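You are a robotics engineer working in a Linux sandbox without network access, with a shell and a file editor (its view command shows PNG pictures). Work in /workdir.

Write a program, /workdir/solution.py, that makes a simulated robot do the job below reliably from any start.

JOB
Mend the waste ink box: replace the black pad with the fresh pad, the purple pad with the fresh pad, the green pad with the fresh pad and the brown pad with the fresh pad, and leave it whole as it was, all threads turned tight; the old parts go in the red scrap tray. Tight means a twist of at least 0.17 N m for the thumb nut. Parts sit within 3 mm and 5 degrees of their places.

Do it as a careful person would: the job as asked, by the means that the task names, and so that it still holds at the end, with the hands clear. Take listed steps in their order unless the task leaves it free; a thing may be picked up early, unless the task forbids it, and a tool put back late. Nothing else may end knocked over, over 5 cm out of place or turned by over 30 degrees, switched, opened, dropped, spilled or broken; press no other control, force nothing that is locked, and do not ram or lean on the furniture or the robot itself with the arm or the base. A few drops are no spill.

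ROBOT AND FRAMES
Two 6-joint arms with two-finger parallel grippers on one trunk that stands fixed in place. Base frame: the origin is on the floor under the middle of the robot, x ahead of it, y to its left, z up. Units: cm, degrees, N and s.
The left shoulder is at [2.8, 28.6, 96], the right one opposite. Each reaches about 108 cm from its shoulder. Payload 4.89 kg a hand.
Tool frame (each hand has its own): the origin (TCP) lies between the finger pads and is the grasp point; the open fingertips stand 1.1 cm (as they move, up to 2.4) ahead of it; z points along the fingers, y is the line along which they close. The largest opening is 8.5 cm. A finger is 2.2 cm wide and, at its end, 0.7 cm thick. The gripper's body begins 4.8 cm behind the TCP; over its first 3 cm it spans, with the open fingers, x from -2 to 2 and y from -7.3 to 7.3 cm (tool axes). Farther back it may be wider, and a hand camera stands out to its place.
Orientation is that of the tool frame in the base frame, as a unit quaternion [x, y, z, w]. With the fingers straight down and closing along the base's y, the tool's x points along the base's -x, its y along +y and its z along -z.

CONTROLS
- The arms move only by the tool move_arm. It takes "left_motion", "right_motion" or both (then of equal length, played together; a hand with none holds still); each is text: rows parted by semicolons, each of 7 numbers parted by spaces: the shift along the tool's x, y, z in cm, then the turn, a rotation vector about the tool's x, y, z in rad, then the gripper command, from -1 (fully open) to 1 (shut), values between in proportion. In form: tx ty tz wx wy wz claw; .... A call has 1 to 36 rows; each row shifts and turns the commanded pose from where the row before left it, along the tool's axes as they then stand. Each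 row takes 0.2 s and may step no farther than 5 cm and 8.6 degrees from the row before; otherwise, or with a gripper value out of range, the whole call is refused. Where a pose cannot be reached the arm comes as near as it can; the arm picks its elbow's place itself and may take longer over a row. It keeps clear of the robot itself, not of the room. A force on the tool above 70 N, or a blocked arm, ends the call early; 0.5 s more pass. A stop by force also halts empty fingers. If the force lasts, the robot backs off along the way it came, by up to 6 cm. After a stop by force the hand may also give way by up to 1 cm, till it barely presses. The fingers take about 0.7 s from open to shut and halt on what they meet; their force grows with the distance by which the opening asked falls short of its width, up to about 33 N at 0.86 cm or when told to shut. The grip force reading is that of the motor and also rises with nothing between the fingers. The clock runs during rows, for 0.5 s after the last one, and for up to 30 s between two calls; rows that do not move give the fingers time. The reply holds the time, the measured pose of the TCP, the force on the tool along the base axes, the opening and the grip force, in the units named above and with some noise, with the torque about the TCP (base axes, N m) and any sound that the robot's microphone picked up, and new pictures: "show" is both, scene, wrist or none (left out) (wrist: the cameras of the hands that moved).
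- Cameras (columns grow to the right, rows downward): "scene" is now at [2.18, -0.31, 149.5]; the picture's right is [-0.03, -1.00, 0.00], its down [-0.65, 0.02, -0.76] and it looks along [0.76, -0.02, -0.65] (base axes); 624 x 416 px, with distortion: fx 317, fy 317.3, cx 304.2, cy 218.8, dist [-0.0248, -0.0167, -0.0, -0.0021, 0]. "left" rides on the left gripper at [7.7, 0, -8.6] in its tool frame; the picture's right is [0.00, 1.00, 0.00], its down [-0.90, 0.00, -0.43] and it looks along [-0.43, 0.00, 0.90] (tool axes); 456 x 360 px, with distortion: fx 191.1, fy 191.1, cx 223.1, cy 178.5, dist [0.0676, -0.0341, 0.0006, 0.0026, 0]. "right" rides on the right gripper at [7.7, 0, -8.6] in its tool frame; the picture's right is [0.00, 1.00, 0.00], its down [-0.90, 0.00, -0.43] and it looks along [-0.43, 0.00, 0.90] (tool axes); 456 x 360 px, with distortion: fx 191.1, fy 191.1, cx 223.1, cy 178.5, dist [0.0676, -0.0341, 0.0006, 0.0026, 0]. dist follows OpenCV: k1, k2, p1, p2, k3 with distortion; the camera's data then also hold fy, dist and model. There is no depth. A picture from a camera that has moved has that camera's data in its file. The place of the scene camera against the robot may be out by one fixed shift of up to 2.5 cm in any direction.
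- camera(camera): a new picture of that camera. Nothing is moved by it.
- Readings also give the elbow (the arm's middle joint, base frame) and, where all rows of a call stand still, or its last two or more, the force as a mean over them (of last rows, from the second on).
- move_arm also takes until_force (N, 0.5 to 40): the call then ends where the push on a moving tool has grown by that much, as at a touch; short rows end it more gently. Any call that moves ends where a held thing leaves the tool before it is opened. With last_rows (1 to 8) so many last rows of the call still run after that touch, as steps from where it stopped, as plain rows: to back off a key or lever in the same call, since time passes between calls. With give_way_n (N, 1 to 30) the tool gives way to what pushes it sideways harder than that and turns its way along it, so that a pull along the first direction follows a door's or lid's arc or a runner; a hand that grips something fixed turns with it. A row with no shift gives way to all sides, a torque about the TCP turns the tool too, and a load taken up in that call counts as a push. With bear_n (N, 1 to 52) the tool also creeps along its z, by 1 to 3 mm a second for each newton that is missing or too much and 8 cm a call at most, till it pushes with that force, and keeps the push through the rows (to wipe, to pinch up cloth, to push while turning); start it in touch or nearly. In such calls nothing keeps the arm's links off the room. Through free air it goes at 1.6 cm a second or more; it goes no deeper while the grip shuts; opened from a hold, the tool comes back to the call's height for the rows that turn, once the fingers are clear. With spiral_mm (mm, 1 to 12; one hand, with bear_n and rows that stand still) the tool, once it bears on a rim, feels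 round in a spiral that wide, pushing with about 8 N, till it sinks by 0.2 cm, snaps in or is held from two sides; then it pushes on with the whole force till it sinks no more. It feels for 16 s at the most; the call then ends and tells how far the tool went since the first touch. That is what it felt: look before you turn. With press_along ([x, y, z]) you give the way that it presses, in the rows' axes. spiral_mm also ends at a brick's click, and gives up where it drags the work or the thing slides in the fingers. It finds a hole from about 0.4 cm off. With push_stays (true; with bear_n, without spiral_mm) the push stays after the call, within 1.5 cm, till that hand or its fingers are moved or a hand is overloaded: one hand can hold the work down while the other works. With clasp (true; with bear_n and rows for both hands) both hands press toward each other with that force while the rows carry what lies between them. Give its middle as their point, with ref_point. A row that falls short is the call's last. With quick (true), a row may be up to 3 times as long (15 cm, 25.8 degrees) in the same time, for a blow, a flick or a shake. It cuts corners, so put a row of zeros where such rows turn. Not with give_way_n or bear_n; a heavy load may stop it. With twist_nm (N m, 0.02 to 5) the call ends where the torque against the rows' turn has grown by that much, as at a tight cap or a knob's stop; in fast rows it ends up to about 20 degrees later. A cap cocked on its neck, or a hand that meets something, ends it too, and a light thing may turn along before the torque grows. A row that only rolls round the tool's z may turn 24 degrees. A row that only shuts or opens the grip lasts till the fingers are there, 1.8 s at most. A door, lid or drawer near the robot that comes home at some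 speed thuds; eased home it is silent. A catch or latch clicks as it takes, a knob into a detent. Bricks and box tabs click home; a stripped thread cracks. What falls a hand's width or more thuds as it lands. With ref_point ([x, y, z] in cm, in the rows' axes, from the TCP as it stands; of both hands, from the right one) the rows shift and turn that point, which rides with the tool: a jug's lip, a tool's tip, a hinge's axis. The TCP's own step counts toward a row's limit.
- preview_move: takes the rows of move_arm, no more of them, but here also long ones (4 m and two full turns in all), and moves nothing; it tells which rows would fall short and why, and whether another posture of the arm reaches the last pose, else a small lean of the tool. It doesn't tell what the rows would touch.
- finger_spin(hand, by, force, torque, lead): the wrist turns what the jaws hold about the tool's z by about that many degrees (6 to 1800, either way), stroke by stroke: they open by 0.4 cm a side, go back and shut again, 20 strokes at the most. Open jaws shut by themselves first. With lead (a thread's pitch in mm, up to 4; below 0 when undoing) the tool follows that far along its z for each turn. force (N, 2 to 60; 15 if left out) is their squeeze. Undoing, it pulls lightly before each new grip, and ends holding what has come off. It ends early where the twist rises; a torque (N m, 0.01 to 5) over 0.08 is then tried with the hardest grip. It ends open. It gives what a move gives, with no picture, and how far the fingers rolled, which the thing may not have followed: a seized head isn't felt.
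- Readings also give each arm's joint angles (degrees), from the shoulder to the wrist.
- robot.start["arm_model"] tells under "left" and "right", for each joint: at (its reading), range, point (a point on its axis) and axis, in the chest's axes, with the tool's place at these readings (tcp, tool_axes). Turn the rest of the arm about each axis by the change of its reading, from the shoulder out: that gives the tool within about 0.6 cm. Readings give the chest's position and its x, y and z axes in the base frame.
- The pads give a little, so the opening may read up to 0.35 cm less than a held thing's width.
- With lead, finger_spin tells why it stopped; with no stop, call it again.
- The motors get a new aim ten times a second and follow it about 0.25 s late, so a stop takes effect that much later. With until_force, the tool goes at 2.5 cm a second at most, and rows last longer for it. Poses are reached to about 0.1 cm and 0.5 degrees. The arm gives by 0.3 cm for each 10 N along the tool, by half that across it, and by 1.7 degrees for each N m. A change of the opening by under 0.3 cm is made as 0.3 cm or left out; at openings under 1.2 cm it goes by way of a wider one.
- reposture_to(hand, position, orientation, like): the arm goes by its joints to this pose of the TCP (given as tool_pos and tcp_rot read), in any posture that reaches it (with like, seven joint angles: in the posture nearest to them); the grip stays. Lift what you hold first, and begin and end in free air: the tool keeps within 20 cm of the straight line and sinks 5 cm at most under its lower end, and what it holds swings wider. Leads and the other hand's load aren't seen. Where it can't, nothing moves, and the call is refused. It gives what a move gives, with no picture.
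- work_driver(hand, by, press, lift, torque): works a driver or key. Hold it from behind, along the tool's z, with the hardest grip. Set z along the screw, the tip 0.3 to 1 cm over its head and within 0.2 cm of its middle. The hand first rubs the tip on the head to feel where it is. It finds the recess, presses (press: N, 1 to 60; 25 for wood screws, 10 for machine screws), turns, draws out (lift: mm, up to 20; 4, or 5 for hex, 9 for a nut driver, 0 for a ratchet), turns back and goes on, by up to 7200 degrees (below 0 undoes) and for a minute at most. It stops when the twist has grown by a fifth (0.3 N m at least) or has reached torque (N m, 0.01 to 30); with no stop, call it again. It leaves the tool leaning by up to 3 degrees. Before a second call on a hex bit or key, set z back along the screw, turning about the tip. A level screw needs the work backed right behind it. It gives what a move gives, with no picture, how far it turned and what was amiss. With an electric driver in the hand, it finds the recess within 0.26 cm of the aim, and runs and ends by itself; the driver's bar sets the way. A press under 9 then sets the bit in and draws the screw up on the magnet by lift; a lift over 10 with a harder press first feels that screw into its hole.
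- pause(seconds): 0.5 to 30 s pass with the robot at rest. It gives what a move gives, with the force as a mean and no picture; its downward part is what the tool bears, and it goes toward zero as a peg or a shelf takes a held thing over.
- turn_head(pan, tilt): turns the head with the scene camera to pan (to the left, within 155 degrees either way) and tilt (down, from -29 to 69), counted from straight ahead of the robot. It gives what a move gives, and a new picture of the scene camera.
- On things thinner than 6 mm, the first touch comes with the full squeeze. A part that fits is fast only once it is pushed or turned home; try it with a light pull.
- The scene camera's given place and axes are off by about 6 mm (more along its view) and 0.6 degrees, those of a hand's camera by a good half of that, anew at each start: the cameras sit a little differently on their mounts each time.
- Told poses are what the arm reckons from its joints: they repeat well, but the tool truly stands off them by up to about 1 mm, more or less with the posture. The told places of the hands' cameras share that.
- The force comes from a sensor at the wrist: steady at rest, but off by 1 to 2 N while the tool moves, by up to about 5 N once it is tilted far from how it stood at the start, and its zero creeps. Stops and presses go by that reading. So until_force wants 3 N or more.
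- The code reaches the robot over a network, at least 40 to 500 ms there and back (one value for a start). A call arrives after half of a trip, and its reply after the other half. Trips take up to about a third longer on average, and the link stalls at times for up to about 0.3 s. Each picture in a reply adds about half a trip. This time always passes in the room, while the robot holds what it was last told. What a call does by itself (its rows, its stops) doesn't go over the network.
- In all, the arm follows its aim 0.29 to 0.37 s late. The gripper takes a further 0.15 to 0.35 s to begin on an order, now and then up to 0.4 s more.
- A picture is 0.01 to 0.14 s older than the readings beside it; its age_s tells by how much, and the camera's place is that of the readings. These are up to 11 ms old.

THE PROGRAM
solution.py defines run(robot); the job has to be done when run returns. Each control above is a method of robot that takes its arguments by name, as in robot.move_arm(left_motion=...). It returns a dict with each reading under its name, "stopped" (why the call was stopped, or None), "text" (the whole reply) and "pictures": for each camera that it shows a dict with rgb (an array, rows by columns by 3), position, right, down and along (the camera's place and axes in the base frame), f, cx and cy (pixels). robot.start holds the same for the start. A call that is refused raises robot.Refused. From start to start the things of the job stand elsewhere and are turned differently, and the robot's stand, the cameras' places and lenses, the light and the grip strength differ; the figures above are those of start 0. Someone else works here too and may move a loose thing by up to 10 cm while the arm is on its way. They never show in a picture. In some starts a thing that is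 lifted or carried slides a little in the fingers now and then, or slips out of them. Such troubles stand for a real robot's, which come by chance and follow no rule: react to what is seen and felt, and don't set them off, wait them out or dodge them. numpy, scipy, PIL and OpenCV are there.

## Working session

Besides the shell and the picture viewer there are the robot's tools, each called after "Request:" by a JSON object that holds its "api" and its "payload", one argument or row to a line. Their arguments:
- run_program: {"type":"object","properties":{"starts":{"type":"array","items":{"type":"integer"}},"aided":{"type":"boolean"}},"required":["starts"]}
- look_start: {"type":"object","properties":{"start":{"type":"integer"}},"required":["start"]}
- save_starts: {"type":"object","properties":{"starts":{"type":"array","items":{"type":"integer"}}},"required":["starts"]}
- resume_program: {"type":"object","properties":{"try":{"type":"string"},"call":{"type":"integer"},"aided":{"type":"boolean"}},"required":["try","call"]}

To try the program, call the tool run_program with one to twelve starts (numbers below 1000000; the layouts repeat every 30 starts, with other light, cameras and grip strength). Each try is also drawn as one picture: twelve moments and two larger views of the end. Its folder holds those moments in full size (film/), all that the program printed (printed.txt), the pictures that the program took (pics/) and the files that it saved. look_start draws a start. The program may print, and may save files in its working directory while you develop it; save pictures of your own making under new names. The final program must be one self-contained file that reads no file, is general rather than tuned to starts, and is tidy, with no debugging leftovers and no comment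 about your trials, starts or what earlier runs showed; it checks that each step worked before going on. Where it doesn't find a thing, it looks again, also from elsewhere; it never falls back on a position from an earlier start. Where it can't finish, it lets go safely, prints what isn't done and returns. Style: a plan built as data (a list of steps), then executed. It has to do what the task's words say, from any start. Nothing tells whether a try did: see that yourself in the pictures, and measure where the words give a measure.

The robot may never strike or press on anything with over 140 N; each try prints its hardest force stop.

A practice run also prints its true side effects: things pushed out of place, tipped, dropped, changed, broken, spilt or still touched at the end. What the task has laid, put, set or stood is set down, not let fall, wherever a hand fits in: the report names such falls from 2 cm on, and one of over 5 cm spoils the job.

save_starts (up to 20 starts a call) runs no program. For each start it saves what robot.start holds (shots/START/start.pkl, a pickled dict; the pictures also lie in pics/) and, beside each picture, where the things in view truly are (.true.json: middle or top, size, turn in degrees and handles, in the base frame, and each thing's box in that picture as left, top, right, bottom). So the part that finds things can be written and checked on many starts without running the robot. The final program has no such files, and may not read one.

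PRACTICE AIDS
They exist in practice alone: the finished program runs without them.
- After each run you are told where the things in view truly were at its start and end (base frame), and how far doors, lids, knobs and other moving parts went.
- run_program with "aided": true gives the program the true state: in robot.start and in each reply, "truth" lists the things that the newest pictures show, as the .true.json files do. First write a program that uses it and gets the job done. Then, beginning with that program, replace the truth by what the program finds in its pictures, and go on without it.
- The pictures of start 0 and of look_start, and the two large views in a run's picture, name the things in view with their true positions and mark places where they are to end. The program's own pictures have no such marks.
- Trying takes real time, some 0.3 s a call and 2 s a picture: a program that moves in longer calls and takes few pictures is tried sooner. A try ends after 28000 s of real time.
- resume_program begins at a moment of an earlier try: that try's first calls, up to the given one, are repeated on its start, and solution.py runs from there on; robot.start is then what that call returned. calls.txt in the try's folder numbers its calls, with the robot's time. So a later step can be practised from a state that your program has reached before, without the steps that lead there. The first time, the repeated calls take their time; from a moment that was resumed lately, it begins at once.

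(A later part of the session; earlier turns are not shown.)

View /workdir/tmp/a.png

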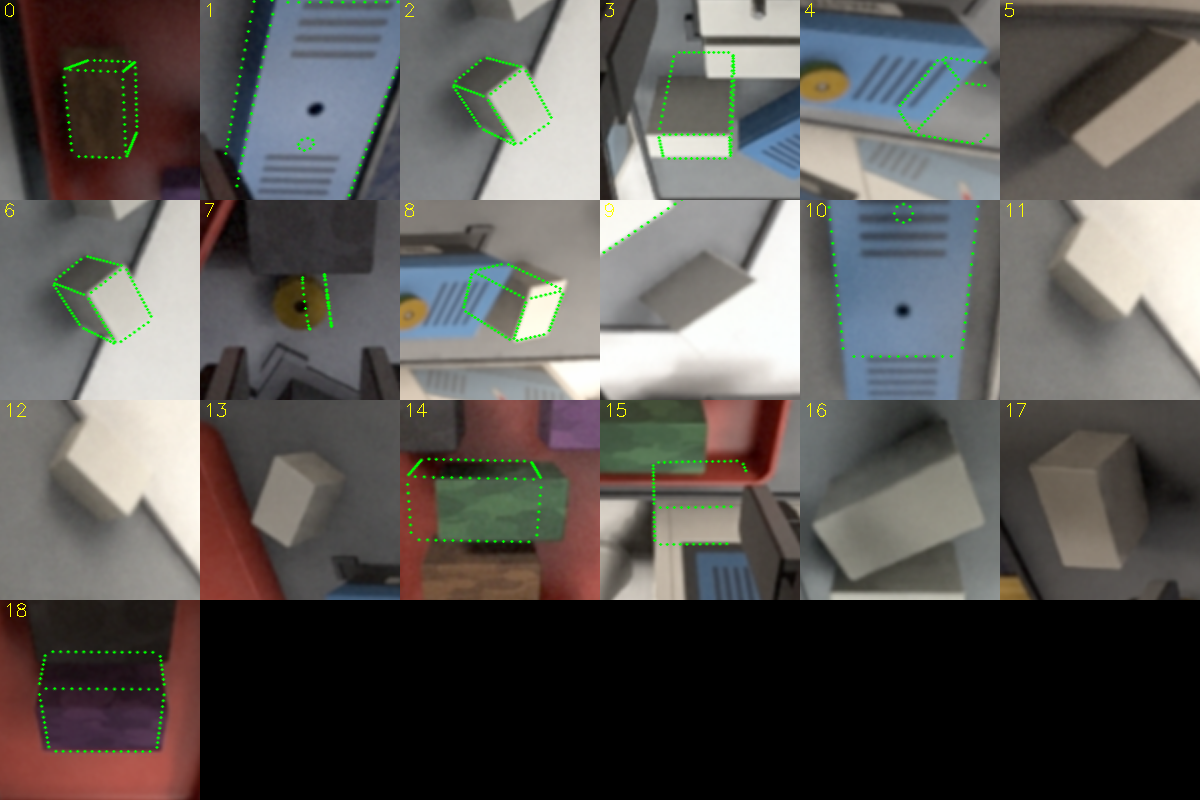

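```bash
cd /workdir; wc -l src/*.py; cat src/a_geom.py src/b_shapes.py src/c_vision.py
```

```text
  113 src/a_geom.py
  121 src/b_shapes.py
  217 src/c_vision.py
  199 src/d_things.py
   37 src/e_calib.py
  113 src/f_arm.py
  254 src/g_bench.py
  122 src/g_watch.py
  411 src/h_job.py
   35 src/i_plan.py
 1622 total
"""Mends the waste ink box: nut and cover off, four pads exchanged, cover and nut on again."""

import itertools
from collections import namedtuple
from dataclasses import dataclass
from functools import lru_cache

import cv2
import numpy as np
from scipy.optimize import least_squares
from scipy.spatial.transform import Rotation

# ------------------------------------------------------------------ geometry
# Poses are 4 x 4 matrices (or stacks of them); lengths in cm, angles in degrees.

UP = np.array([0.0, 0.0, 1.0])
FINGERS_DOWN = np.diag([-1.0, 1.0, -1.0, 1.0])


def shift(x=0.0, y=0.0, z=0.0):
    x, y, z = np.broadcast_arrays(x, y, z)
    pose = np.tile(np.eye(4), x.shape + (1, 1))
    pose[..., :3, 3] = np.stack([x, y, z], -1)
    return pose


def turn(axis, degrees):
    """A turn about axis 0, 1 or 2."""
    angle = np.radians(np.asarray(degrees, float))
    pose = np.tile(np.eye(4), angle.shape + (1, 1))
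    i, j = (axis + 1) % 3, (axis + 2) % 3
    pose[..., i, i] = pose[..., j, j] = np.cos(angle)
    pose[..., j, i] = np.sin(angle)
    pose[..., i, j] = -np.sin(angle)
    return pose


def nudge(six):
    """The pose given by a shift and a rotation vector in radians."""
    pose = shift(*six[:3])
    pose[:3, :3] = cv2.Rodrigues(np.array(six[3:], float))[0]
    return pose


def inverse(pose):
    back = np.array(pose, float)
    back[..., :3, :3] = np.swapaxes(pose[..., :3, :3], -1, -2)
    back[..., :3, 3] = -np.einsum("...ij,...j->...i", back[..., :3, :3], pose[..., :3, 3])
    return back


def carry(pose, points):
    """Points (n x 3) of the pose's frame, in the frame that the pose is given in."""
    return points @ np.swapaxes(pose[..., :3, :3], -1, -2) + pose[..., None, :3, 3]


def place_of(pose):
    return pose[..., :3, 3]


def raised(pose, height):
    return shift(z=height) @ pose


def gap(a, b):
    return np.linalg.norm(place_of(a) - place_of(b), axis=-1)


def angle_between(a, b):
    trace = np.einsum("...ij,...ij->...", a[..., :3, :3], b[..., :3, :3])
    return np.degrees(np.arccos(np.clip((trace - 1) / 2, -1, 1)))


def tool_pose(point, yaw=0.0, tilt=0.0):
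    """Fingers down at a point, turned by yaw, then leant away from the camera's side by tilt."""
    return shift(*np.moveaxis(np.asarray(point, float), -1, 0)) @ turn(2, yaw) @ turn(1, -np.asarray(tilt)) @ FINGERS_DOWN


def yaw_of(tool):
    """The tool's turn about the vertical, whatever its lean."""
    m = tool @ FINGERS_DOWN
    return np.degrees(np.arctan2(m[..., 1, 0] - m[..., 0, 1], m[..., 0, 0] + m[..., 1, 1]))


def blend(start, end, shares):
    """Tool poses on the way from start to end; the yaw never wraps round behind the wrist."""
    shares = np.asarray(shares, float)[:, None]
    yaws = np.array([yaw_of(start), yaw_of(end)])
    leans = Rotation.from_matrix((np.stack([start, end]) @ FINGERS_DOWN @ turn(2, -yaws))[:, :3, :3]).as_rotvec()
    poses = shift(*(place_of(start) * (1 - shares) + place_of(end) * shares).T)
    poses[:, :3, :3] = Rotation.from_rotvec(leans[0] * (1 - shares) + leans[1] * shares).as_matrix()
    return poses @ turn(2, yaws[0] + (yaws[1] - yaws[0]) * shares[:, 0]) @ FINGERS_DOWN


def line(start, end, stride, degrees=8.0):
    """Evenly spaced tool poses after start, up to end."""
    swing = max(abs(yaw_of(end) - yaw_of(start)), angle_between(start, end))
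    count = max(1, int(np.ceil(max(gap(start, end) / stride, swing / degrees))))
    while True:
        poses = blend(start, end, np.arange(count + 1) / count)
        if angle_between(poses[:-1], poses[1:]).max() <= degrees + 0.01:
            return poses[1:]
        count += 1


def ramp(value, low, high):
    return np.clip((value - low) / (high - low), 0.0, 1.0)


def grid(*axes):
    """All combinations of the values, one flat array for each axis."""
    return [a.ravel() for a in np.meshgrid(*axes, indexing="ij")]

# -------------------------------------------------------------------- shapes

class Block:
    """A solid block that is in the way of sight, and of hands, which keep a margin from it."""

    def __init__(self, pose, size, margin=0.15):
        self.back, self.half, self.margin = inverse(pose), np.asarray(size, float) / 2, margin
        extent = np.abs(pose[:3, :3]) @ self.half
        self.low, self.high = place_of(pose) - extent, place_of(pose) + extent

    def distance(self, points):
        over = np.abs(points @ self.back[:3, :3].T + self.back[:3, 3]) - self.half
        return np.linalg.norm(np.maximum(over, 0), axis=-1) + np.minimum(over.max(-1), 0)

    def hides(self, eye, points):
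        """Whether the block lies between the eye and each point."""
        start = self.back[:3, :3] @ eye + self.back[:3, 3]
        way = (points - eye) @ self.back[:3, :3].T + 1e-9
        near, far = (-self.half - start) / way, (self.half - start) / way
        enter, leave = np.minimum(near, far).max(-1), np.maximum(near, far).min(-1)
        return (enter < leave) & (enter > 0) & (enter < 1 - 0.15 / np.linalg.norm(way, axis=-1))


def room(points, blocks, enough=3.0):
    """For each set of points (sets x points x 3), the least room beyond the blocks' margins."""
    least = np.full(len(points), enough)
    low, high = points.min(0) - enough, points.max(0) + enough
    for block in blocks:
        near = ((low < block.high) & (high > block.low)).all(1)
        if near.any():
            least = np.minimum(least, block.distance(points[:, near]).min(1) - block.margin)
    return least


def skin(low, high, spacing):
    """Points on the surface of a block given by two opposite corners."""
    axes = [np.linspace(a, b, max(2, int(np.ceil(abs(b - a) / spacing)) + 1)) for a, b in zip(low, high)]
    points = np.stack(grid(*axes), -1)
    return points[(np.isclose(points, low) | np.isclose(points, high)).any(1)]


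class Shape:
    """What a thing looks like: points on its edges, with the faces that meet there, and on its faces."""

    def __init__(self, size, edges, faces):
        self.size = np.array(size, float)
        self.points, self.along, self.side_a, self.side_b = (np.array(part, float) for part in zip(*edges))
        self.spots, self.normals = (np.array(part, float) for part in zip(*faces))

    def edges(self):
        return self.points, self.along, self.side_a, self.side_b


def ring(radius, height, count, rim):
    """Edge points of a circle on an end face: its rim, or a hole in it."""
    face = UP * np.sign(height)
    for angle in np.arange(count) * 2 * np.pi / count:
        out = np.array([np.cos(angle), np.sin(angle), 0.0])
        yield out * radius + UP * height, np.cross(UP, out), face, out if rim else face


def cuboid(size, spacing, corner=0.3, hole=None):
    half, axes, edges, faces = np.array(size) / 2, np.eye(3), [], []
    for i, j, k in ((0, 1, 2), (1, 2, 0), (2, 0, 1)):
        reach = half[i] - min(corner, half[i] / 3)
        for a, b, t in itertools.product((-1, 1), (-1, 1), np.linspace(-reach, reach, max(2, round(size[i] / spacing)))):
            edges.append((axes[i] * t + (a * axes[j] + b * axes[k]) * half, axes[i], a * axes[j], b * axes[k]))
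        for a, u, v in itertools.product((-1, 1), (-0.7, -0.25, 0.25, 0.7), (-0.7, 0.0, 0.7)):
            faces.append(((a * axes[k] + u * axes[i] + v * axes[j]) * half, a * axes[k]))
    if hole:
        edges += ring(hole, half[2], 8, rim=False)
    return Shape(size, edges, faces)


WHEEL_MIDDLE, BOSS_RADIUS, HOLE_RADIUS = 0.2, 0.75, 0.28


def thumb_nut(size, spacing):
    """A wheel with a boss under it, and a hole through both."""
    radius, half, count = size[0] / 2, size[2] / 2, round(13 / spacing ** 0.5)
    wheel = (2 * WHEEL_MIDDLE - half, half)
    edges = [edge for z in wheel for edge in ring(radius, z, count, True)]
    edges += [edge for z in (-half, half) for edge in ring(HOLE_RADIUS, z, count // 3, False)]
    edges += ring(BOSS_RADIUS, -half, count // 2, False)
    faces = [(point, face) for z in wheel for point, _, face, _ in ring(0.65 * radius, z, 8, False)]
    faces += [(point, out) for point, _, _, out in ring(radius, WHEEL_MIDDLE, 12, True)]
    return Shape(size, edges, faces)


# ----------------------------------------------------------------- the hand
# Sizes in the tool's frame.

WIDEST = 8.5
FINGER_HALF = 1.1


def fingertip(opening):
    """How far the fingertips stand ahead of the TCP: they swing on links of 5.68 cm."""
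    return np.sqrt(5.68 ** 2 - (opening / 2 - 0.55) ** 2) - 3.21


def hand_parts(opening):
    """Opposite corners of the blocks that make up the fingers and the palm."""
    tip, inner = fingertip(opening), opening / 2
    parts = [((-0.9, -4.0, -7.8), (0.9, 4.0, -4.8))]
    for side in (-1, 1):
        parts += [((-FINGER_HALF, side * inner, tip - 3.8), (FINGER_HALF, side * (inner + 0.75), tip)),
                  ((-1.3, side * inner, tip - 5.5), (1.3, side * (inner + 1.9), tip - 3.5)),
                  ((-1.8, side * inner, -7.8), (1.8, side * (inner / 3 + 5.9), tip - 5.5))]
    return parts


@lru_cache(maxsize=None)
def hand_skin(*openings):
    """Points on the fingers at these openings, and on the palm, the wrist and the camera."""
    points = [skin(low, high, 0.8 if high[0] == FINGER_HALF else 2.2) for opening in openings for low, high in hand_parts(opening)]
    points.append(skin((6.2, -1.6, -10.8), (9.8, 1.6, -7.6), 1.8))
    points += [[point for point, *_ in ring(4.8, z, 10, False)] for z in (-8.0, -11.0, -15.0, -20.0)]
    return np.unique(np.vstack(points), axis=0)


# -------------------------------------------------------------------- vision

def sample(image, pixels):
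    """The image's values at pixels of any shape, interpolated."""
    flat = np.ascontiguousarray(pixels, np.float32).reshape(-1, 2)
    count = len(flat)
    rows = np.resize(flat, (count // 4096 + 1, min(count + 1, 4096), 2))
    values = cv2.remap(image, rows, None, cv2.INTER_LINEAR, borderMode=cv2.BORDER_REPLICATE)
    return values.reshape((-1,) + image.shape[2:])[:count].reshape(pixels.shape[:-1] + image.shape[2:])


class Mount:
    """What carries a camera: where the box stands by its readings, and how the camera sits off its told place."""

    def __init__(self):
        self.frame, self.fix = np.eye(4), np.eye(4)


class View:
    """A picture, with its camera's place and the fingers that hide part of it."""

    def __init__(self, picture, mount, tool=None, opening=WIDEST):
        self.told = shift(*picture["position"])
        self.told[:3, :3] = np.stack([picture["right"], picture["down"], picture["along"]], 1)
        self.mount = mount
        self.focal = np.array([picture["f"], picture.get("fy", picture["f"])])
        self.centre = np.array([picture["cx"], picture["cy"]])
        self.lens = np.array(picture.get("dist", np.zeros(5)), float)
        self.rgb = cv2.GaussianBlur(np.asarray(picture["rgb"], np.float32), (0, 0), 0.7)
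        self.extent = np.array(self.rgb.shape[1::-1])
        self.grey, self.tints = np.full(3, np.median(self.rgb)), {}
        dx, dy = (cv2.Sobel(self.rgb, cv2.CV_32F, a, b, scale=1 / 8) for a, b in ((1, 0), (0, 1)))
        self.slope_x, self.slope_y = dx, dy
        xx, xy, yy = (dx * dx).mean(2), (dx * dy).mean(2), (dy * dy).mean(2)
        self.grain = max(0.5, float(np.sqrt(np.percentile(xx + yy, 40))))
        self.lines = np.dstack([xx - yy, 2 * xy]) / (xx + yy + (1.0 + 1.5 * self.grain) ** 2)[..., None]
        self.clear = np.ones(self.rgb.shape[:2], np.float32)
        self.clear[:3] = self.clear[-3:] = self.clear[:, :3] = self.clear[:, -3:] = 0
        if tool is not None:
            for low, high in hand_parts(opening):
                outline = self.project(carry(inverse(self.pose) @ tool, skin(low, high, 1.0)))
                outline = outline[outline[:, 0] > -999]
                if len(outline) > 2:
                    cv2.fillConvexPoly(self.clear, cv2.convexHull(outline.round().astype(np.int32)), 0)
            self.clear = cv2.erode(self.clear, np.ones((5, 5)))

    @property
    def pose(self):
        return inverse(self.mount.frame) @ self.told @ self.mount.fix

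    def project(self, points):
        """Pixels of points in the camera's frame; far outside for what the lens doesn't take in."""
        k1, k2, p1, p2, k3 = self.lens
        depth = np.maximum(points[..., 2], 1e-3)
        x, y = points[..., 0] / depth, points[..., 1] / depth
        r2 = np.minimum(x * x + y * y, 99.0)
        gain = 1 + r2 * (k1 + r2 * (k2 + r2 * k3))
        bent = np.stack([x * gain + 2 * p1 * x * y + p2 * (r2 + 2 * x * x),
                         y * gain + 2 * p2 * x * y + p1 * (r2 + 2 * y * y)], -1)
        taken = r2 < 1.25 * ((self.extent / 2 / self.focal) ** 2).sum()
        return np.where(taken[..., None], bent * self.focal + self.centre, -1000.0)

    def pixels(self, points):
        back = inverse(self.pose)
        return self.project(points @ back[:3, :3].T + back[:3, 3])

    def shows(self, points, blocks=()):
        """Whether points lie in the picture, with neither fingers nor blocks before them."""
        seen = sample(self.clear, self.pixels(points)) > 0.9
        for block in blocks:
            seen &= ~block.hides(place_of(self.pose), points)
        return seen

    def balance(self, points):
        """Takes the colour at these points, on the grey board, as the measure for all others."""
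        colours = sample(self.rgb, self.pixels(points))[self.shows(points)]
        dull = colours[np.ptp(colours, axis=1) < 0.3 * colours.max(1) + 4]
        if len(dull) > 10:
            self.grey = np.median(dull, 0) + 1

    def tint(self, colour):
        """Two maps from 0 to 1: how well each pixel shows the named colour, and whether it lies next to it."""
        if colour not in self.tints:
            shade = max(1.0, 0.42 * np.percentile(self.rgb, 95) / self.grey.mean())     # a board in shadow is no measure for black
            grey = self.grey * (shade if colour == "black" else 1.0)
            shown = COLOURS[colour](*np.moveaxis(np.log((self.rgb + 6) / (grey + 6)), -1, 0)).astype(np.float32)
            self.tints[colour] = shown, ramp(cv2.dilate(cv2.blur(shown, (2, 2)), np.ones((5, 5))), 0.05, 0.4)
        return self.tints[colour]

    def likeness(self, colour, pixels):
        return sample(self.tint(colour)[0], pixels)

    def adjoins(self, colour, pixels):
        return 0.3 + 0.7 * sample(self.tint(colour)[1], pixels)

    def facing_edges(self, shape, poses, blocks):
        """Edge points of the shape at these poses, their directions, and whether they are turned to the camera and in view."""
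        turned = np.swapaxes(poses[..., :3, :3], -1, -2)
        points = carry(poses, shape.points)
        sight = carry(inverse(poses), place_of(self.pose)[None]) - shape.points
        facing = np.maximum((sight * shape.side_a).sum(-1), (sight * shape.side_b).sum(-1)) > 0
        return points, shape.along @ turned, facing, facing & self.shows(points, blocks)

    def across(self, points, along):
        """Pixels of edge points, and the unit vectors across the edges in the picture."""
        pixels = self.pixels(points)
        run = self.pixels(points + 0.05 * along) - pixels
        return pixels, np.stack([-run[..., 1], run[..., 0]], -1) / (np.linalg.norm(run, axis=-1, keepdims=True) + 1e-9)

    def outline_match(self, shape, colour, poses, blocks=()):
        """For each pose, how well the picture's lines run along the shape's edges."""
        points, along, facing, seen = self.facing_edges(shape, poses, blocks)
        pixels, normal = self.across(points, along)
        lines = sample(self.lines, pixels)
        agree = lines[..., 0] * (normal[..., 0] ** 2 - normal[..., 1] ** 2) + lines[..., 1] * 2 * normal.prod(-1)
        return (agree * self.adjoins(colour, pixels) * seen).sum(-1) / (0.6 * seen.sum(-1) + 0.4 * facing.sum(-1) + 1e-9)

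    def colour_match(self, shape, colour, poses, blocks=()):
        """For each pose, how well the faces in view show the colour; those on top count most."""
        points = carry(poses, shape.spots)
        normals = shape.normals @ np.swapaxes(poses[..., :3, :3], -1, -2)
        sight = place_of(self.pose) - points
        weight = np.maximum((sight * normals).sum(-1) / np.linalg.norm(sight, axis=-1), 0)
        weight = weight * self.shows(points, blocks) * (0.3 + np.maximum(normals[..., 2], 0))
        return (weight * self.likeness(colour, self.pixels(points))).sum(-1) / (weight.sum(-1) + 1e-3)

    def nearest_edges(self, pixels, normal, reach):
        """How far along the normals the picture's edges lie, and how surely (0 where there is none)."""
        steps = np.arange(-reach - 1.0, reach + 1.01, 0.25)
        run = np.stack([normal[:, 1], -normal[:, 0]], -1)
        at = (pixels[:, None, None] + steps[:, None, None] * normal[:, None, None]
              + np.array([-1.3, 0.0, 1.3])[:, None] * run[:, None, None])
        slope = (sample(self.slope_x, at) * normal[:, 0, None, None, None]
                 + sample(self.slope_y, at) * normal[:, 1, None, None, None]).mean(2)
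        strength = cv2.GaussianBlur(np.sqrt((slope ** 2).mean(-1)), (9, 1), 1.6)
        before, here, after = strength[:, :-2], strength[:, 1:-1], strength[:, 2:]
        sure = here ** 2 / (here ** 2 + (0.8 + 1.2 * self.grain) ** 2)
        merit = (sure * here ** 0.3 * np.exp(-(steps[1:-1] / reach) ** 2)
                 * (here >= before) * (here > after) * (np.abs(steps[1:-1]) <= reach))
        pick = np.arange(len(pixels)), merit.argmax(1)
        bend = np.minimum(before[pick] - 2 * here[pick] + after[pick], -1e-6)
        offset = steps[1:-1][pick[1]] + 0.25 * np.clip(0.5 * (before[pick] - after[pick]) / bend, -0.5, 0.5)
        return offset, sure[pick] * (merit[pick] > 0)

    def merit(self, shape, colour, pose, blocks=()):
        """How well the picture bears a pose out, from 0 to 1: edges in all directions, with the colour beside and between them."""
        points, along, facing, seen = self.facing_edges(shape, pose, blocks)
        if seen.sum() < 8:
            return 0.0
        pixels, normal = self.across(points[seen], along[seen])
        offset, sure = self.nearest_edges(pixels, normal, 1.5)
        met = sure * np.exp(-(offset / 1.1) ** 2) * self.adjoins(colour, pixels)
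        worst = np.linalg.eigvals(np.linalg.solve(normal.T @ normal + np.eye(2), normal.T @ (met[:, None] * normal))).real.min()
        hue = self.colour_match(shape, colour, pose, blocks)
        return (met.mean() + worst) / 2 * (0.4 + 0.6 * ramp(hue, 0.05, 0.5)) * (0.5 + 0.5 * ramp(seen.sum() / facing.sum(), 0.15, 0.6))


# Each takes the logarithms of red, green and blue against those of the board.
COLOURS = {
    "white": lambda r, g, b: ramp(g, -0.15, 0.4) * ramp(r - g, 0.35, 0.2) * ramp(g - b, 0.55, 0.35) * ramp(b - r, 0.25, 0.1),
    "blue": lambda r, g, b: ramp(b - r, 0.2, 0.5),
    "yellow": lambda r, g, b: ramp(g - b, 0.3, 0.6) * ramp(r - g, -0.25, -0.05) * ramp(r - g, 0.8, 0.6),
    "red": lambda r, g, b: ramp(r - g - np.abs(g - b), 0.15, 0.45),
    "black": lambda r, g, b: ramp(g, -0.15, -0.45) * ramp(np.abs(r - g) + np.abs(b - g), 0.4, 0.2),
    "purple": lambda r, g, b: ramp(np.minimum(r, b) - g, 0.1, 0.3),
    "green": lambda r, g, b: ramp(g - np.maximum(r, b), 0.08, 0.25),
    "brown": lambda r, g, b: ramp(r - g, 0.15, 0.3) * ramp(g - b, 0.1, 0.25) * ramp(r - g, 0.85, 0.6),
}


def fit_edges(scene, doubt, reaches, first=None):
    """Finds the numbers that lay shapes best on the edges in pictures.

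    scene(numbers) lists (view, shape, pose, blocks); doubt is each number's likely distance from 0.
    Returns the numbers and the share of the edges in view that were met."""
    numbers = np.zeros(len(doubt)) if first is None else first
    met = 0.0
    for reach in reaches:
        aims = []
        for view, shape, pose, blocks in scene(numbers):
            points, along, _, seen = view.facing_edges(shape, pose, blocks)
            pixels, normal = view.across(points[seen], along[seen])
            offset, sure = view.nearest_edges(pixels, normal, reach) if seen.any() else (np.zeros(0), np.zeros(0))
            aims.append((shape.points[seen], pixels + offset[:, None] * normal, normal, sure))

        def misses(trial):
            return np.concatenate([((view.pixels(carry(pose, points)) - edge) * normal).sum(-1)
                                   for (view, _, pose, _), (points, edge, normal, _) in zip(scene(trial), aims)])

        sure = np.concatenate([aim[3] for aim in aims])
        if len(sure) < 8:
            return numbers, 0.0
        miss = misses(numbers)
        slopes = np.stack([(misses(numbers + step) - miss) / step.sum() for step in np.diag(doubt) * 0.01], 1)
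        change = np.zeros(len(doubt))
        for width in (reach, reach / 2, reach / 3, reach / 4):
            weight = sure / (1 + ((miss + slopes @ change) / width) ** 2) / 0.8 ** 2
            change = -np.linalg.solve(slopes.T @ (weight[:, None] * slopes) + np.diag(1 / np.square(doubt)),
                                      slopes.T @ (weight * miss) + numbers / np.square(doubt))
        numbers = numbers + change
        met = float((sure * np.exp(-((miss + slopes @ change) / 0.9) ** 2)).mean())
    return numbers, met


def settle(view, shape, pose, doubt, blocks=(), frame=None):
    """Refines a pose from a picture. doubt is in cm and degrees along the frame's axes, about the thing's middle."""
    pivot = np.eye(4) if frame is None else frame.copy()
    pivot[:3, 3] = place_of(pose)
    rest = inverse(pivot) @ pose
    doubt = np.array(doubt) * np.repeat([1.0, np.pi / 180], 3)
    free = np.eye(6)[:, doubt > 0]

    def scene(numbers):
        return [(view, shape, pivot @ nudge(free @ numbers) @ rest, blocks)]

    return scene(fit_edges(scene, doubt[doubt > 0], (4.0, 3.0, 2.0, 1.5))[0])[0][2]
```

```bash
cd /workdir; cat src/d_things.py src/e_calib.py
```

```text
# ------------------------------------------------------------------- the kit
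# Work is done in the box's frame: its origin lies on the board under the stud, x points away from
# the robot and y along the box.

BENCH_HEIGHT = 74.6                      # a first guess for the board's face; it is measured by touch
BOARD_LOW, BOARD_HIGH = np.array([-15.5, -30.5]), np.array([8.5, 30.5])
RIM_HEIGHT = 2.6
STUD_TOP = 6.1
TRAY_FLOOR = 0.4
BAYS = shift(0, [-5.35, -2.2, 2.2, 5.35], 2.3)
COVER_SEAT = shift(0, 0, 3.65)
NUT_SEAT = shift(0, 0, 5.4)
PITCH = 0.1
THREAD_START = 0.65                      # how far above its seat the nut meets the thread
UPRIGHT, OVERTURNED, ON_FLANK, ON_END = np.eye(4), turn(0, 180), turn(0, 90), turn(1, 90)
HALF_TURNS = np.array([UPRIGHT, turn(2, 180), OVERTURNED, turn(1, 180)])
SIDEWAYS = np.concatenate([turn(0, [90, 270]), turn(1, [90, 270])])
LIES = np.array([UPRIGHT, OVERTURNED, *SIDEWAYS])

BOARD = Block(shift(0, 0, -5), (200, 200, 10), 0.1)
BACKDROP = [Block(shift(9.2, 0, 0) @ turn(1, 15.6) @ shift(10, 0, 0), (20, 200, 200), 0.8),     # the leaning leaflet
            Block(shift(23, -60, 0), (20, 82, 80), 0.5), Block(shift(23, 63, 0), (20, 82, 80), 0.5)]
FITTINGS = [Block(shift(0, 0, RIM_HEIGHT / 2), (5.8, 14, RIM_HEIGHT)),
            Block(shift(0, 0, 0.45), (8.8, 17.4, 0.9)),
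            Block(shift(0, 0, STUD_TOP / 2), (0.5, 0.5, STUD_TOP), 0.1),
            *[Block(shift(x, 0, 0.45), (0.5, 62, 0.9)) for x in (BOARD_LOW[0] - 0.25, BOARD_HIGH[0] + 0.25)],
            *[Block(shift(-3.5, y, 0.45), (25, 0.5, 0.9)) for y in (BOARD_LOW[1] - 0.25, BOARD_HIGH[1] + 0.25)]]


def board_points(spacing):
    return np.stack(grid(*[np.arange(low, high, spacing) for low, high in zip(BOARD_LOW, BOARD_HIGH)], [0.0]), -1)


class Kind:
    """A sort of thing, with its size and looks.

    rests, leans, seats: how it can lie flat, how propped against something, and where in the box.
    twins: the turns that leave it the same.
    bites, pinch: how far down its sides the fingers reach, and to what share of its width they are told to shut.
    slack: how far above a seat the hand may be stopped though the thing is in it, having slid in the fingers."""

    def __init__(self, size, shape, spacing, rests=(UPRIGHT,), leans=(), seats=(), twins=(UPRIGHT,), bites=(), pinch=0.9, slack=0.0):
        self.size, self.rests, self.leans, self.seats, self.twins = np.array(size), rests, leans, seats, np.array(twins)
        self.bites, self.pinch, self.slack = bites, pinch, slack
        self.fine, self.coarse = shape(size, spacing), shape(size, 2.5 * spacing)
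        self.skin = skin(-self.size / 2, self.size / 2, 0.85)

    def height(self, pose):
        return np.abs(pose[..., 2, :3]) @ self.size

    def gripped(self, width):
        """About how wide the fingers stand once they hold it."""
        return width * (1 + self.pinch) / 2


SLANTS = np.arange(15.0, 76.0, 15.0)
PAD = Kind((5.0, 2.5, 3.8), cuboid, 0.35, (UPRIGHT, ON_FLANK, ON_END), [*turn(0, SLANTS), *turn(1, SLANTS), *turn(0, SLANTS) @ ON_END],
           BAYS, HALF_TURNS, bites=(2.1, 1.35), pinch=0.6, slack=1.4)
COVER = Kind((5.8, 14.0, 2.1), lambda size, spacing: cuboid(size, spacing, 0.5, hole=0.36), 0.5,
             leans=[*turn(0, [8, 16, 24]), *turn(1, [10, 20, 30, 40])], seats=[COVER_SEAT], bites=(1.7,), slack=0.9)
NUT = Kind((2.4, 2.4, 1.4), thumb_nut, 0.3, (UPRIGHT, ON_FLANK), turn(0, SLANTS),
           [*raised(NUT_SEAT, np.array([0.0, THREAD_START, 1.4])), NUT_SEAT @ OVERTURNED],
           turn(2, np.arange(0, 360, 30)), bites=(1.13,), pinch=0.75, slack=0.4)
TRAY = Kind((19.0, 15.0, 2.8), cuboid, 1.0)


# Merits of a sighting: enough to end a search, to leave out unlikely poses, for a new place, and for a known one.
CERTAIN, GOOD, FOUND, STILL_THERE = 0.6, 0.55, 0.47, 0.3


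@dataclass(eq=False)
class Thing:
    name: str
    kind: Kind
    colour: str
    pose: np.ndarray = None              # where it was last known to be
    lost: bool = True
    sought: bool = False                 # lost lately or seen in doubt, and not yet looked for everywhere
    merit: float = 0.0                   # of the sighting, while it is sought
    held: bool = False
    stuck: bool = False                  # an old pad that no hand has lifted from its bay

    def lose(self):
        self.lost = self.sought = not self.stuck
        self.merit = 0.0

    def find(self, pose, merit=1.0):
        """Takes a sighting over: of two poses that look the same the one nearer to the last known, and the seat if it is in one."""
        if self.pose is not None:
            pose = pose @ HALF_TURNS[angle_between(pose @ HALF_TURNS[:2], self.pose).argmin()]
        self.sought = (self.lost or self.sought) and merit < CERTAIN
        self.pose, self.lost, self.merit = pose, False, merit
        for seat in filter(self.sits, self.kind.seats):
            self.pose, self.sought = seat @ self.kind.twins[angle_between(pose, seat @ self.kind.twins).argmin()], False

    def in_box(self):
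        return not self.lost and not self.held and (np.abs(place_of(self.pose)[:2]) < (2.0, 6.5)).all()

    def sits(self, seat):
        """Whether the thing is in the seat; the walls of a seat leave less play than a picture does."""
        return (not self.lost and not self.held and gap(self.pose, seat) < 0.4
                and angle_between(self.pose, seat @ self.kind.twins).min() < 5.0)

    def underside(self):
        return self.pose[2, 3] - self.kind.height(self.pose) / 2

    def lie(self):
        """The turn that has the same side up as the thing."""
        return LIES[(LIES[:, 2, :3] @ self.pose[2, :3]).argmax()]

    def blocks(self):
        if self.kind is not TRAY:
            return [Block(self.pose, self.kind.size, 0.1 if self.in_box() else 0.3)]
        length, width, height = TRAY.size
        return [Block(self.pose @ shift(z=(TRAY_FLOOR - height) / 2), (length, width, TRAY_FLOOR), 0.1),
                *[Block(self.pose @ shift(x=side * (length - 0.9) / 2), (0.9, width, height), 0.3) for side in (-1, 1)],
                *[Block(self.pose @ shift(y=side * (width - 0.9) / 2), (length, 0.9, height), 0.3) for side in (-1, 1)]]


# ------------------------------------------------------------ finding things

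def best_apart(poses, scores, count, apart):
    """The best poses, leaving out near copies of better ones."""
    chosen, scores = [], np.array(scores, float)
    while len(chosen) < count and len(scores) and scores.max() > -np.inf:
        best = poses[scores.argmax()]
        chosen.append(best)
        alike = np.abs((poses[:, :3, :3] * best[:3, :3]).sum(1)).min(1) > 0.9
        scores[alike & (gap(poses, best) < apart)] = -np.inf
    return chosen


def judge(view, kind, colour, pose, doubt, blocks=(), frame=None):
    """Refines a pose and tells, from 0 to 1, how well the picture bears it out."""
    pose = settle(view, kind.fine, pose, doubt, blocks, frame)
    return view.merit(kind.fine, colour, pose, blocks), pose


def resting_poses(view, kind, colour, floor, rests, yaws, blocks=()):
    """The poses in which a thing could rest on these floor points, as far as the picture shows its colour there."""
    poses = []
    around = np.array([[1, 0, 0], [-1, 0, 0], [0, 1, 0], [0, -1, 0]]) * kind.size[:2].min() * 0.3
    for rest in rests:
        height = kind.height(rest)
        tops = floor[:, None] + UP * height * 0.9 + around
        shown = (view.likeness(colour, view.pixels(tops)) * view.shows(tops, blocks)).mean(1)
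        spots = floor[shown > 0.24] + UP * height / 2
        turns = turn(2, [0.0] if kind is NUT and rest is UPRIGHT else yaws) @ rest
        poses.append((shift(*spots.T)[:, None] @ turns).reshape(-1, 4, 4))
    return np.concatenate(poses)


def sightings(view, kind, colour, poses, doubt, blocks=(), count=1, frame=None):
    """Tries the poses on a picture and refines the likeliest. Returns (merit, pose), the best first."""
    if not len(poses):
        return []
    batches = np.array_split(poses, len(poses) // 4000 + 1)
    rough = np.concatenate([view.outline_match(kind.coarse, colour, batch) for batch in batches])
    poses = poses[np.argsort(-rough)[:800 * count]]
    scores = view.outline_match(kind.coarse, colour, poses, blocks) + 0.4 * view.colour_match(kind.coarse, colour, poses, blocks)
    found = [judge(view, kind, colour, pose, doubt, blocks, frame) for pose in best_apart(poses, scores, 2 + 4 * count, 0.8)]
    return sorted(found, key=lambda sighting: -sighting[0])


def tray_match(view, poses, blocks=()):
    """For each pose and each side of the tray: how well red lies just within the rim and not just outside it, and the share in view."""
    sides = turn(2, [0, 90, 180, 270]) @ shift(x=TRAY.size[[0, 1, 0, 1]] / 2, z=TRAY.size[2] / 2)
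    along, off = grid(np.linspace(-5.5, 5.5, 8), [0.3, 0.7, 1.4])
    within, outside, below = (carry(poses[..., None, :, :] @ sides, np.stack(np.broadcast_arrays(x, along, z), -1))
                              for x, z in ((-off, -0.2), (off, -0.2), (off, -TRAY.size[2])))
    red = [view.likeness("red", view.pixels(points)) for points in (within, outside, below)]
    seen = view.shows(within, blocks) & view.shows(outside, blocks) & view.shows(below, blocks)
    return (red[0] * (1 - np.minimum(red[1], red[2])) * seen).sum(-1) / (seen.sum(-1) + 1e-9), seen.mean(-1)


def tray_sighting(view, blocks):
    """The tray's pose, if the picture shows all four of its sides; else None."""
    poses = (shift(*(board_points(1.5) + UP * TRAY.size[2] / 2).T)[:, None] @ turn(2, np.arange(-90, 90, 10))).reshape(-1, 4, 4)
    for step in (0.6, 0.3, 0.12, 0.0):
        match, seen = tray_match(view, poses, blocks if step < 0.6 else ())
        best = (match * ramp(seen, 0.0, 0.3)).sum(-1).argmax()
        x, y, yaw = grid(*[np.arange(-3, 4) * step] * 3)
        pose, poses = poses[best], poses[best] @ shift(x, y) @ turn(2, 5 * yaw)
    return pose if match[best].min() > 0.55 and seen[best].min() > 0.3 else None


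def box_guesses(view):
    """Rough frames for the shut box from the head's picture, the likeliest first."""
    frames = shift(*grid(np.arange(40.0, 105.0, 0.4), np.arange(-50.0, 50.0, 0.4), [BENCH_HEIGHT]))
    tops = carry(frames, np.array([[0, -3.5, 4.7], [0, 3.5, 4.7]]))
    frames = frames[(view.shows(tops) * view.likeness("blue", view.pixels(tops))).min(1) > 0.4]
    frames = (frames[:, None] @ turn(2, np.arange(-30.0, 31.0, 10.0))).reshape(-1, 4, 4)
    if not len(frames):
        return []
    covers = frames @ COVER_SEAT
    scores = (view.outline_match(COVER.coarse, "blue", covers) + view.colour_match(COVER.coarse, "blue", covers)
              + 0.5 * view.colour_match(NUT.coarse, "yellow", frames @ NUT_SEAT))
    return best_apart(frames[scores > 1.15], scores[scores > 1.15], 2, 8.0)


def calibrate(views, mount, height_known):
    """Finds together the box's frame and how the camera truly sits on the hand, from views of the shut box.

    Both go into the mount. Returns the share of the edges that were met."""
    doubt = np.array([2, 2, 1e-3 if height_known else 1, 0.05, 0.1, 0.1, 0.5, 0.5, 0.7, 0.007, 0.007, 0.007])
    corners, guess = skin(-COVER.size / 2, COVER.size / 2, 99), mount.frame

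    def adopt(numbers):
        mount.frame, mount.fix = guess @ nudge([*numbers[:3], 0, 0, numbers[3]]), nudge(numbers[6:])
        return shift(*numbers[4:6]) @ COVER_SEAT

    # First each view by itself, as the camera may be off by more than edges can be followed.
    seen = []
    for view in views:
        frames = shift(*grid(*[np.arange(-1.8, 1.81, 0.3)] * 3))
        scores = (view.outline_match(COVER.coarse, "blue", frames @ COVER_SEAT)
                  + view.outline_match(NUT.coarse, "yellow", frames @ NUT_SEAT))
        _, pose = max((judge(view, COVER, "blue", frame @ COVER_SEAT, (0.5, 0.5, 0.5, 0.5, 0.5, 3))
                       for frame in best_apart(frames, scores, 4, 0.5)), key=lambda sighting: sighting[0])
        seen.append(carry(inverse(view.pose) @ pose, corners))

    def gaps(numbers):
        cover = adopt(numbers)
        misses = [(carry(inverse(view.pose) @ cover, corners) - points) / 0.3 for view, points in zip(views, seen)]
        return np.concatenate([np.ravel(misses), numbers / doubt])

    def scene(numbers):
        cover = adopt(numbers)
        return ([(view, COVER.fine, cover, [Block(NUT_SEAT, NUT.size + 0.2)]) for view in views]
                + [(view, NUT.fine, NUT_SEAT, []) for view in views])

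    first = least_squares(gaps, np.zeros(len(doubt)), x_scale=doubt, loss="soft_l1").x
    numbers, met = fit_edges(scene, doubt, (3.0, 2.0, 1.5, 1.5), first)
    adopt(numbers)
    return met
```

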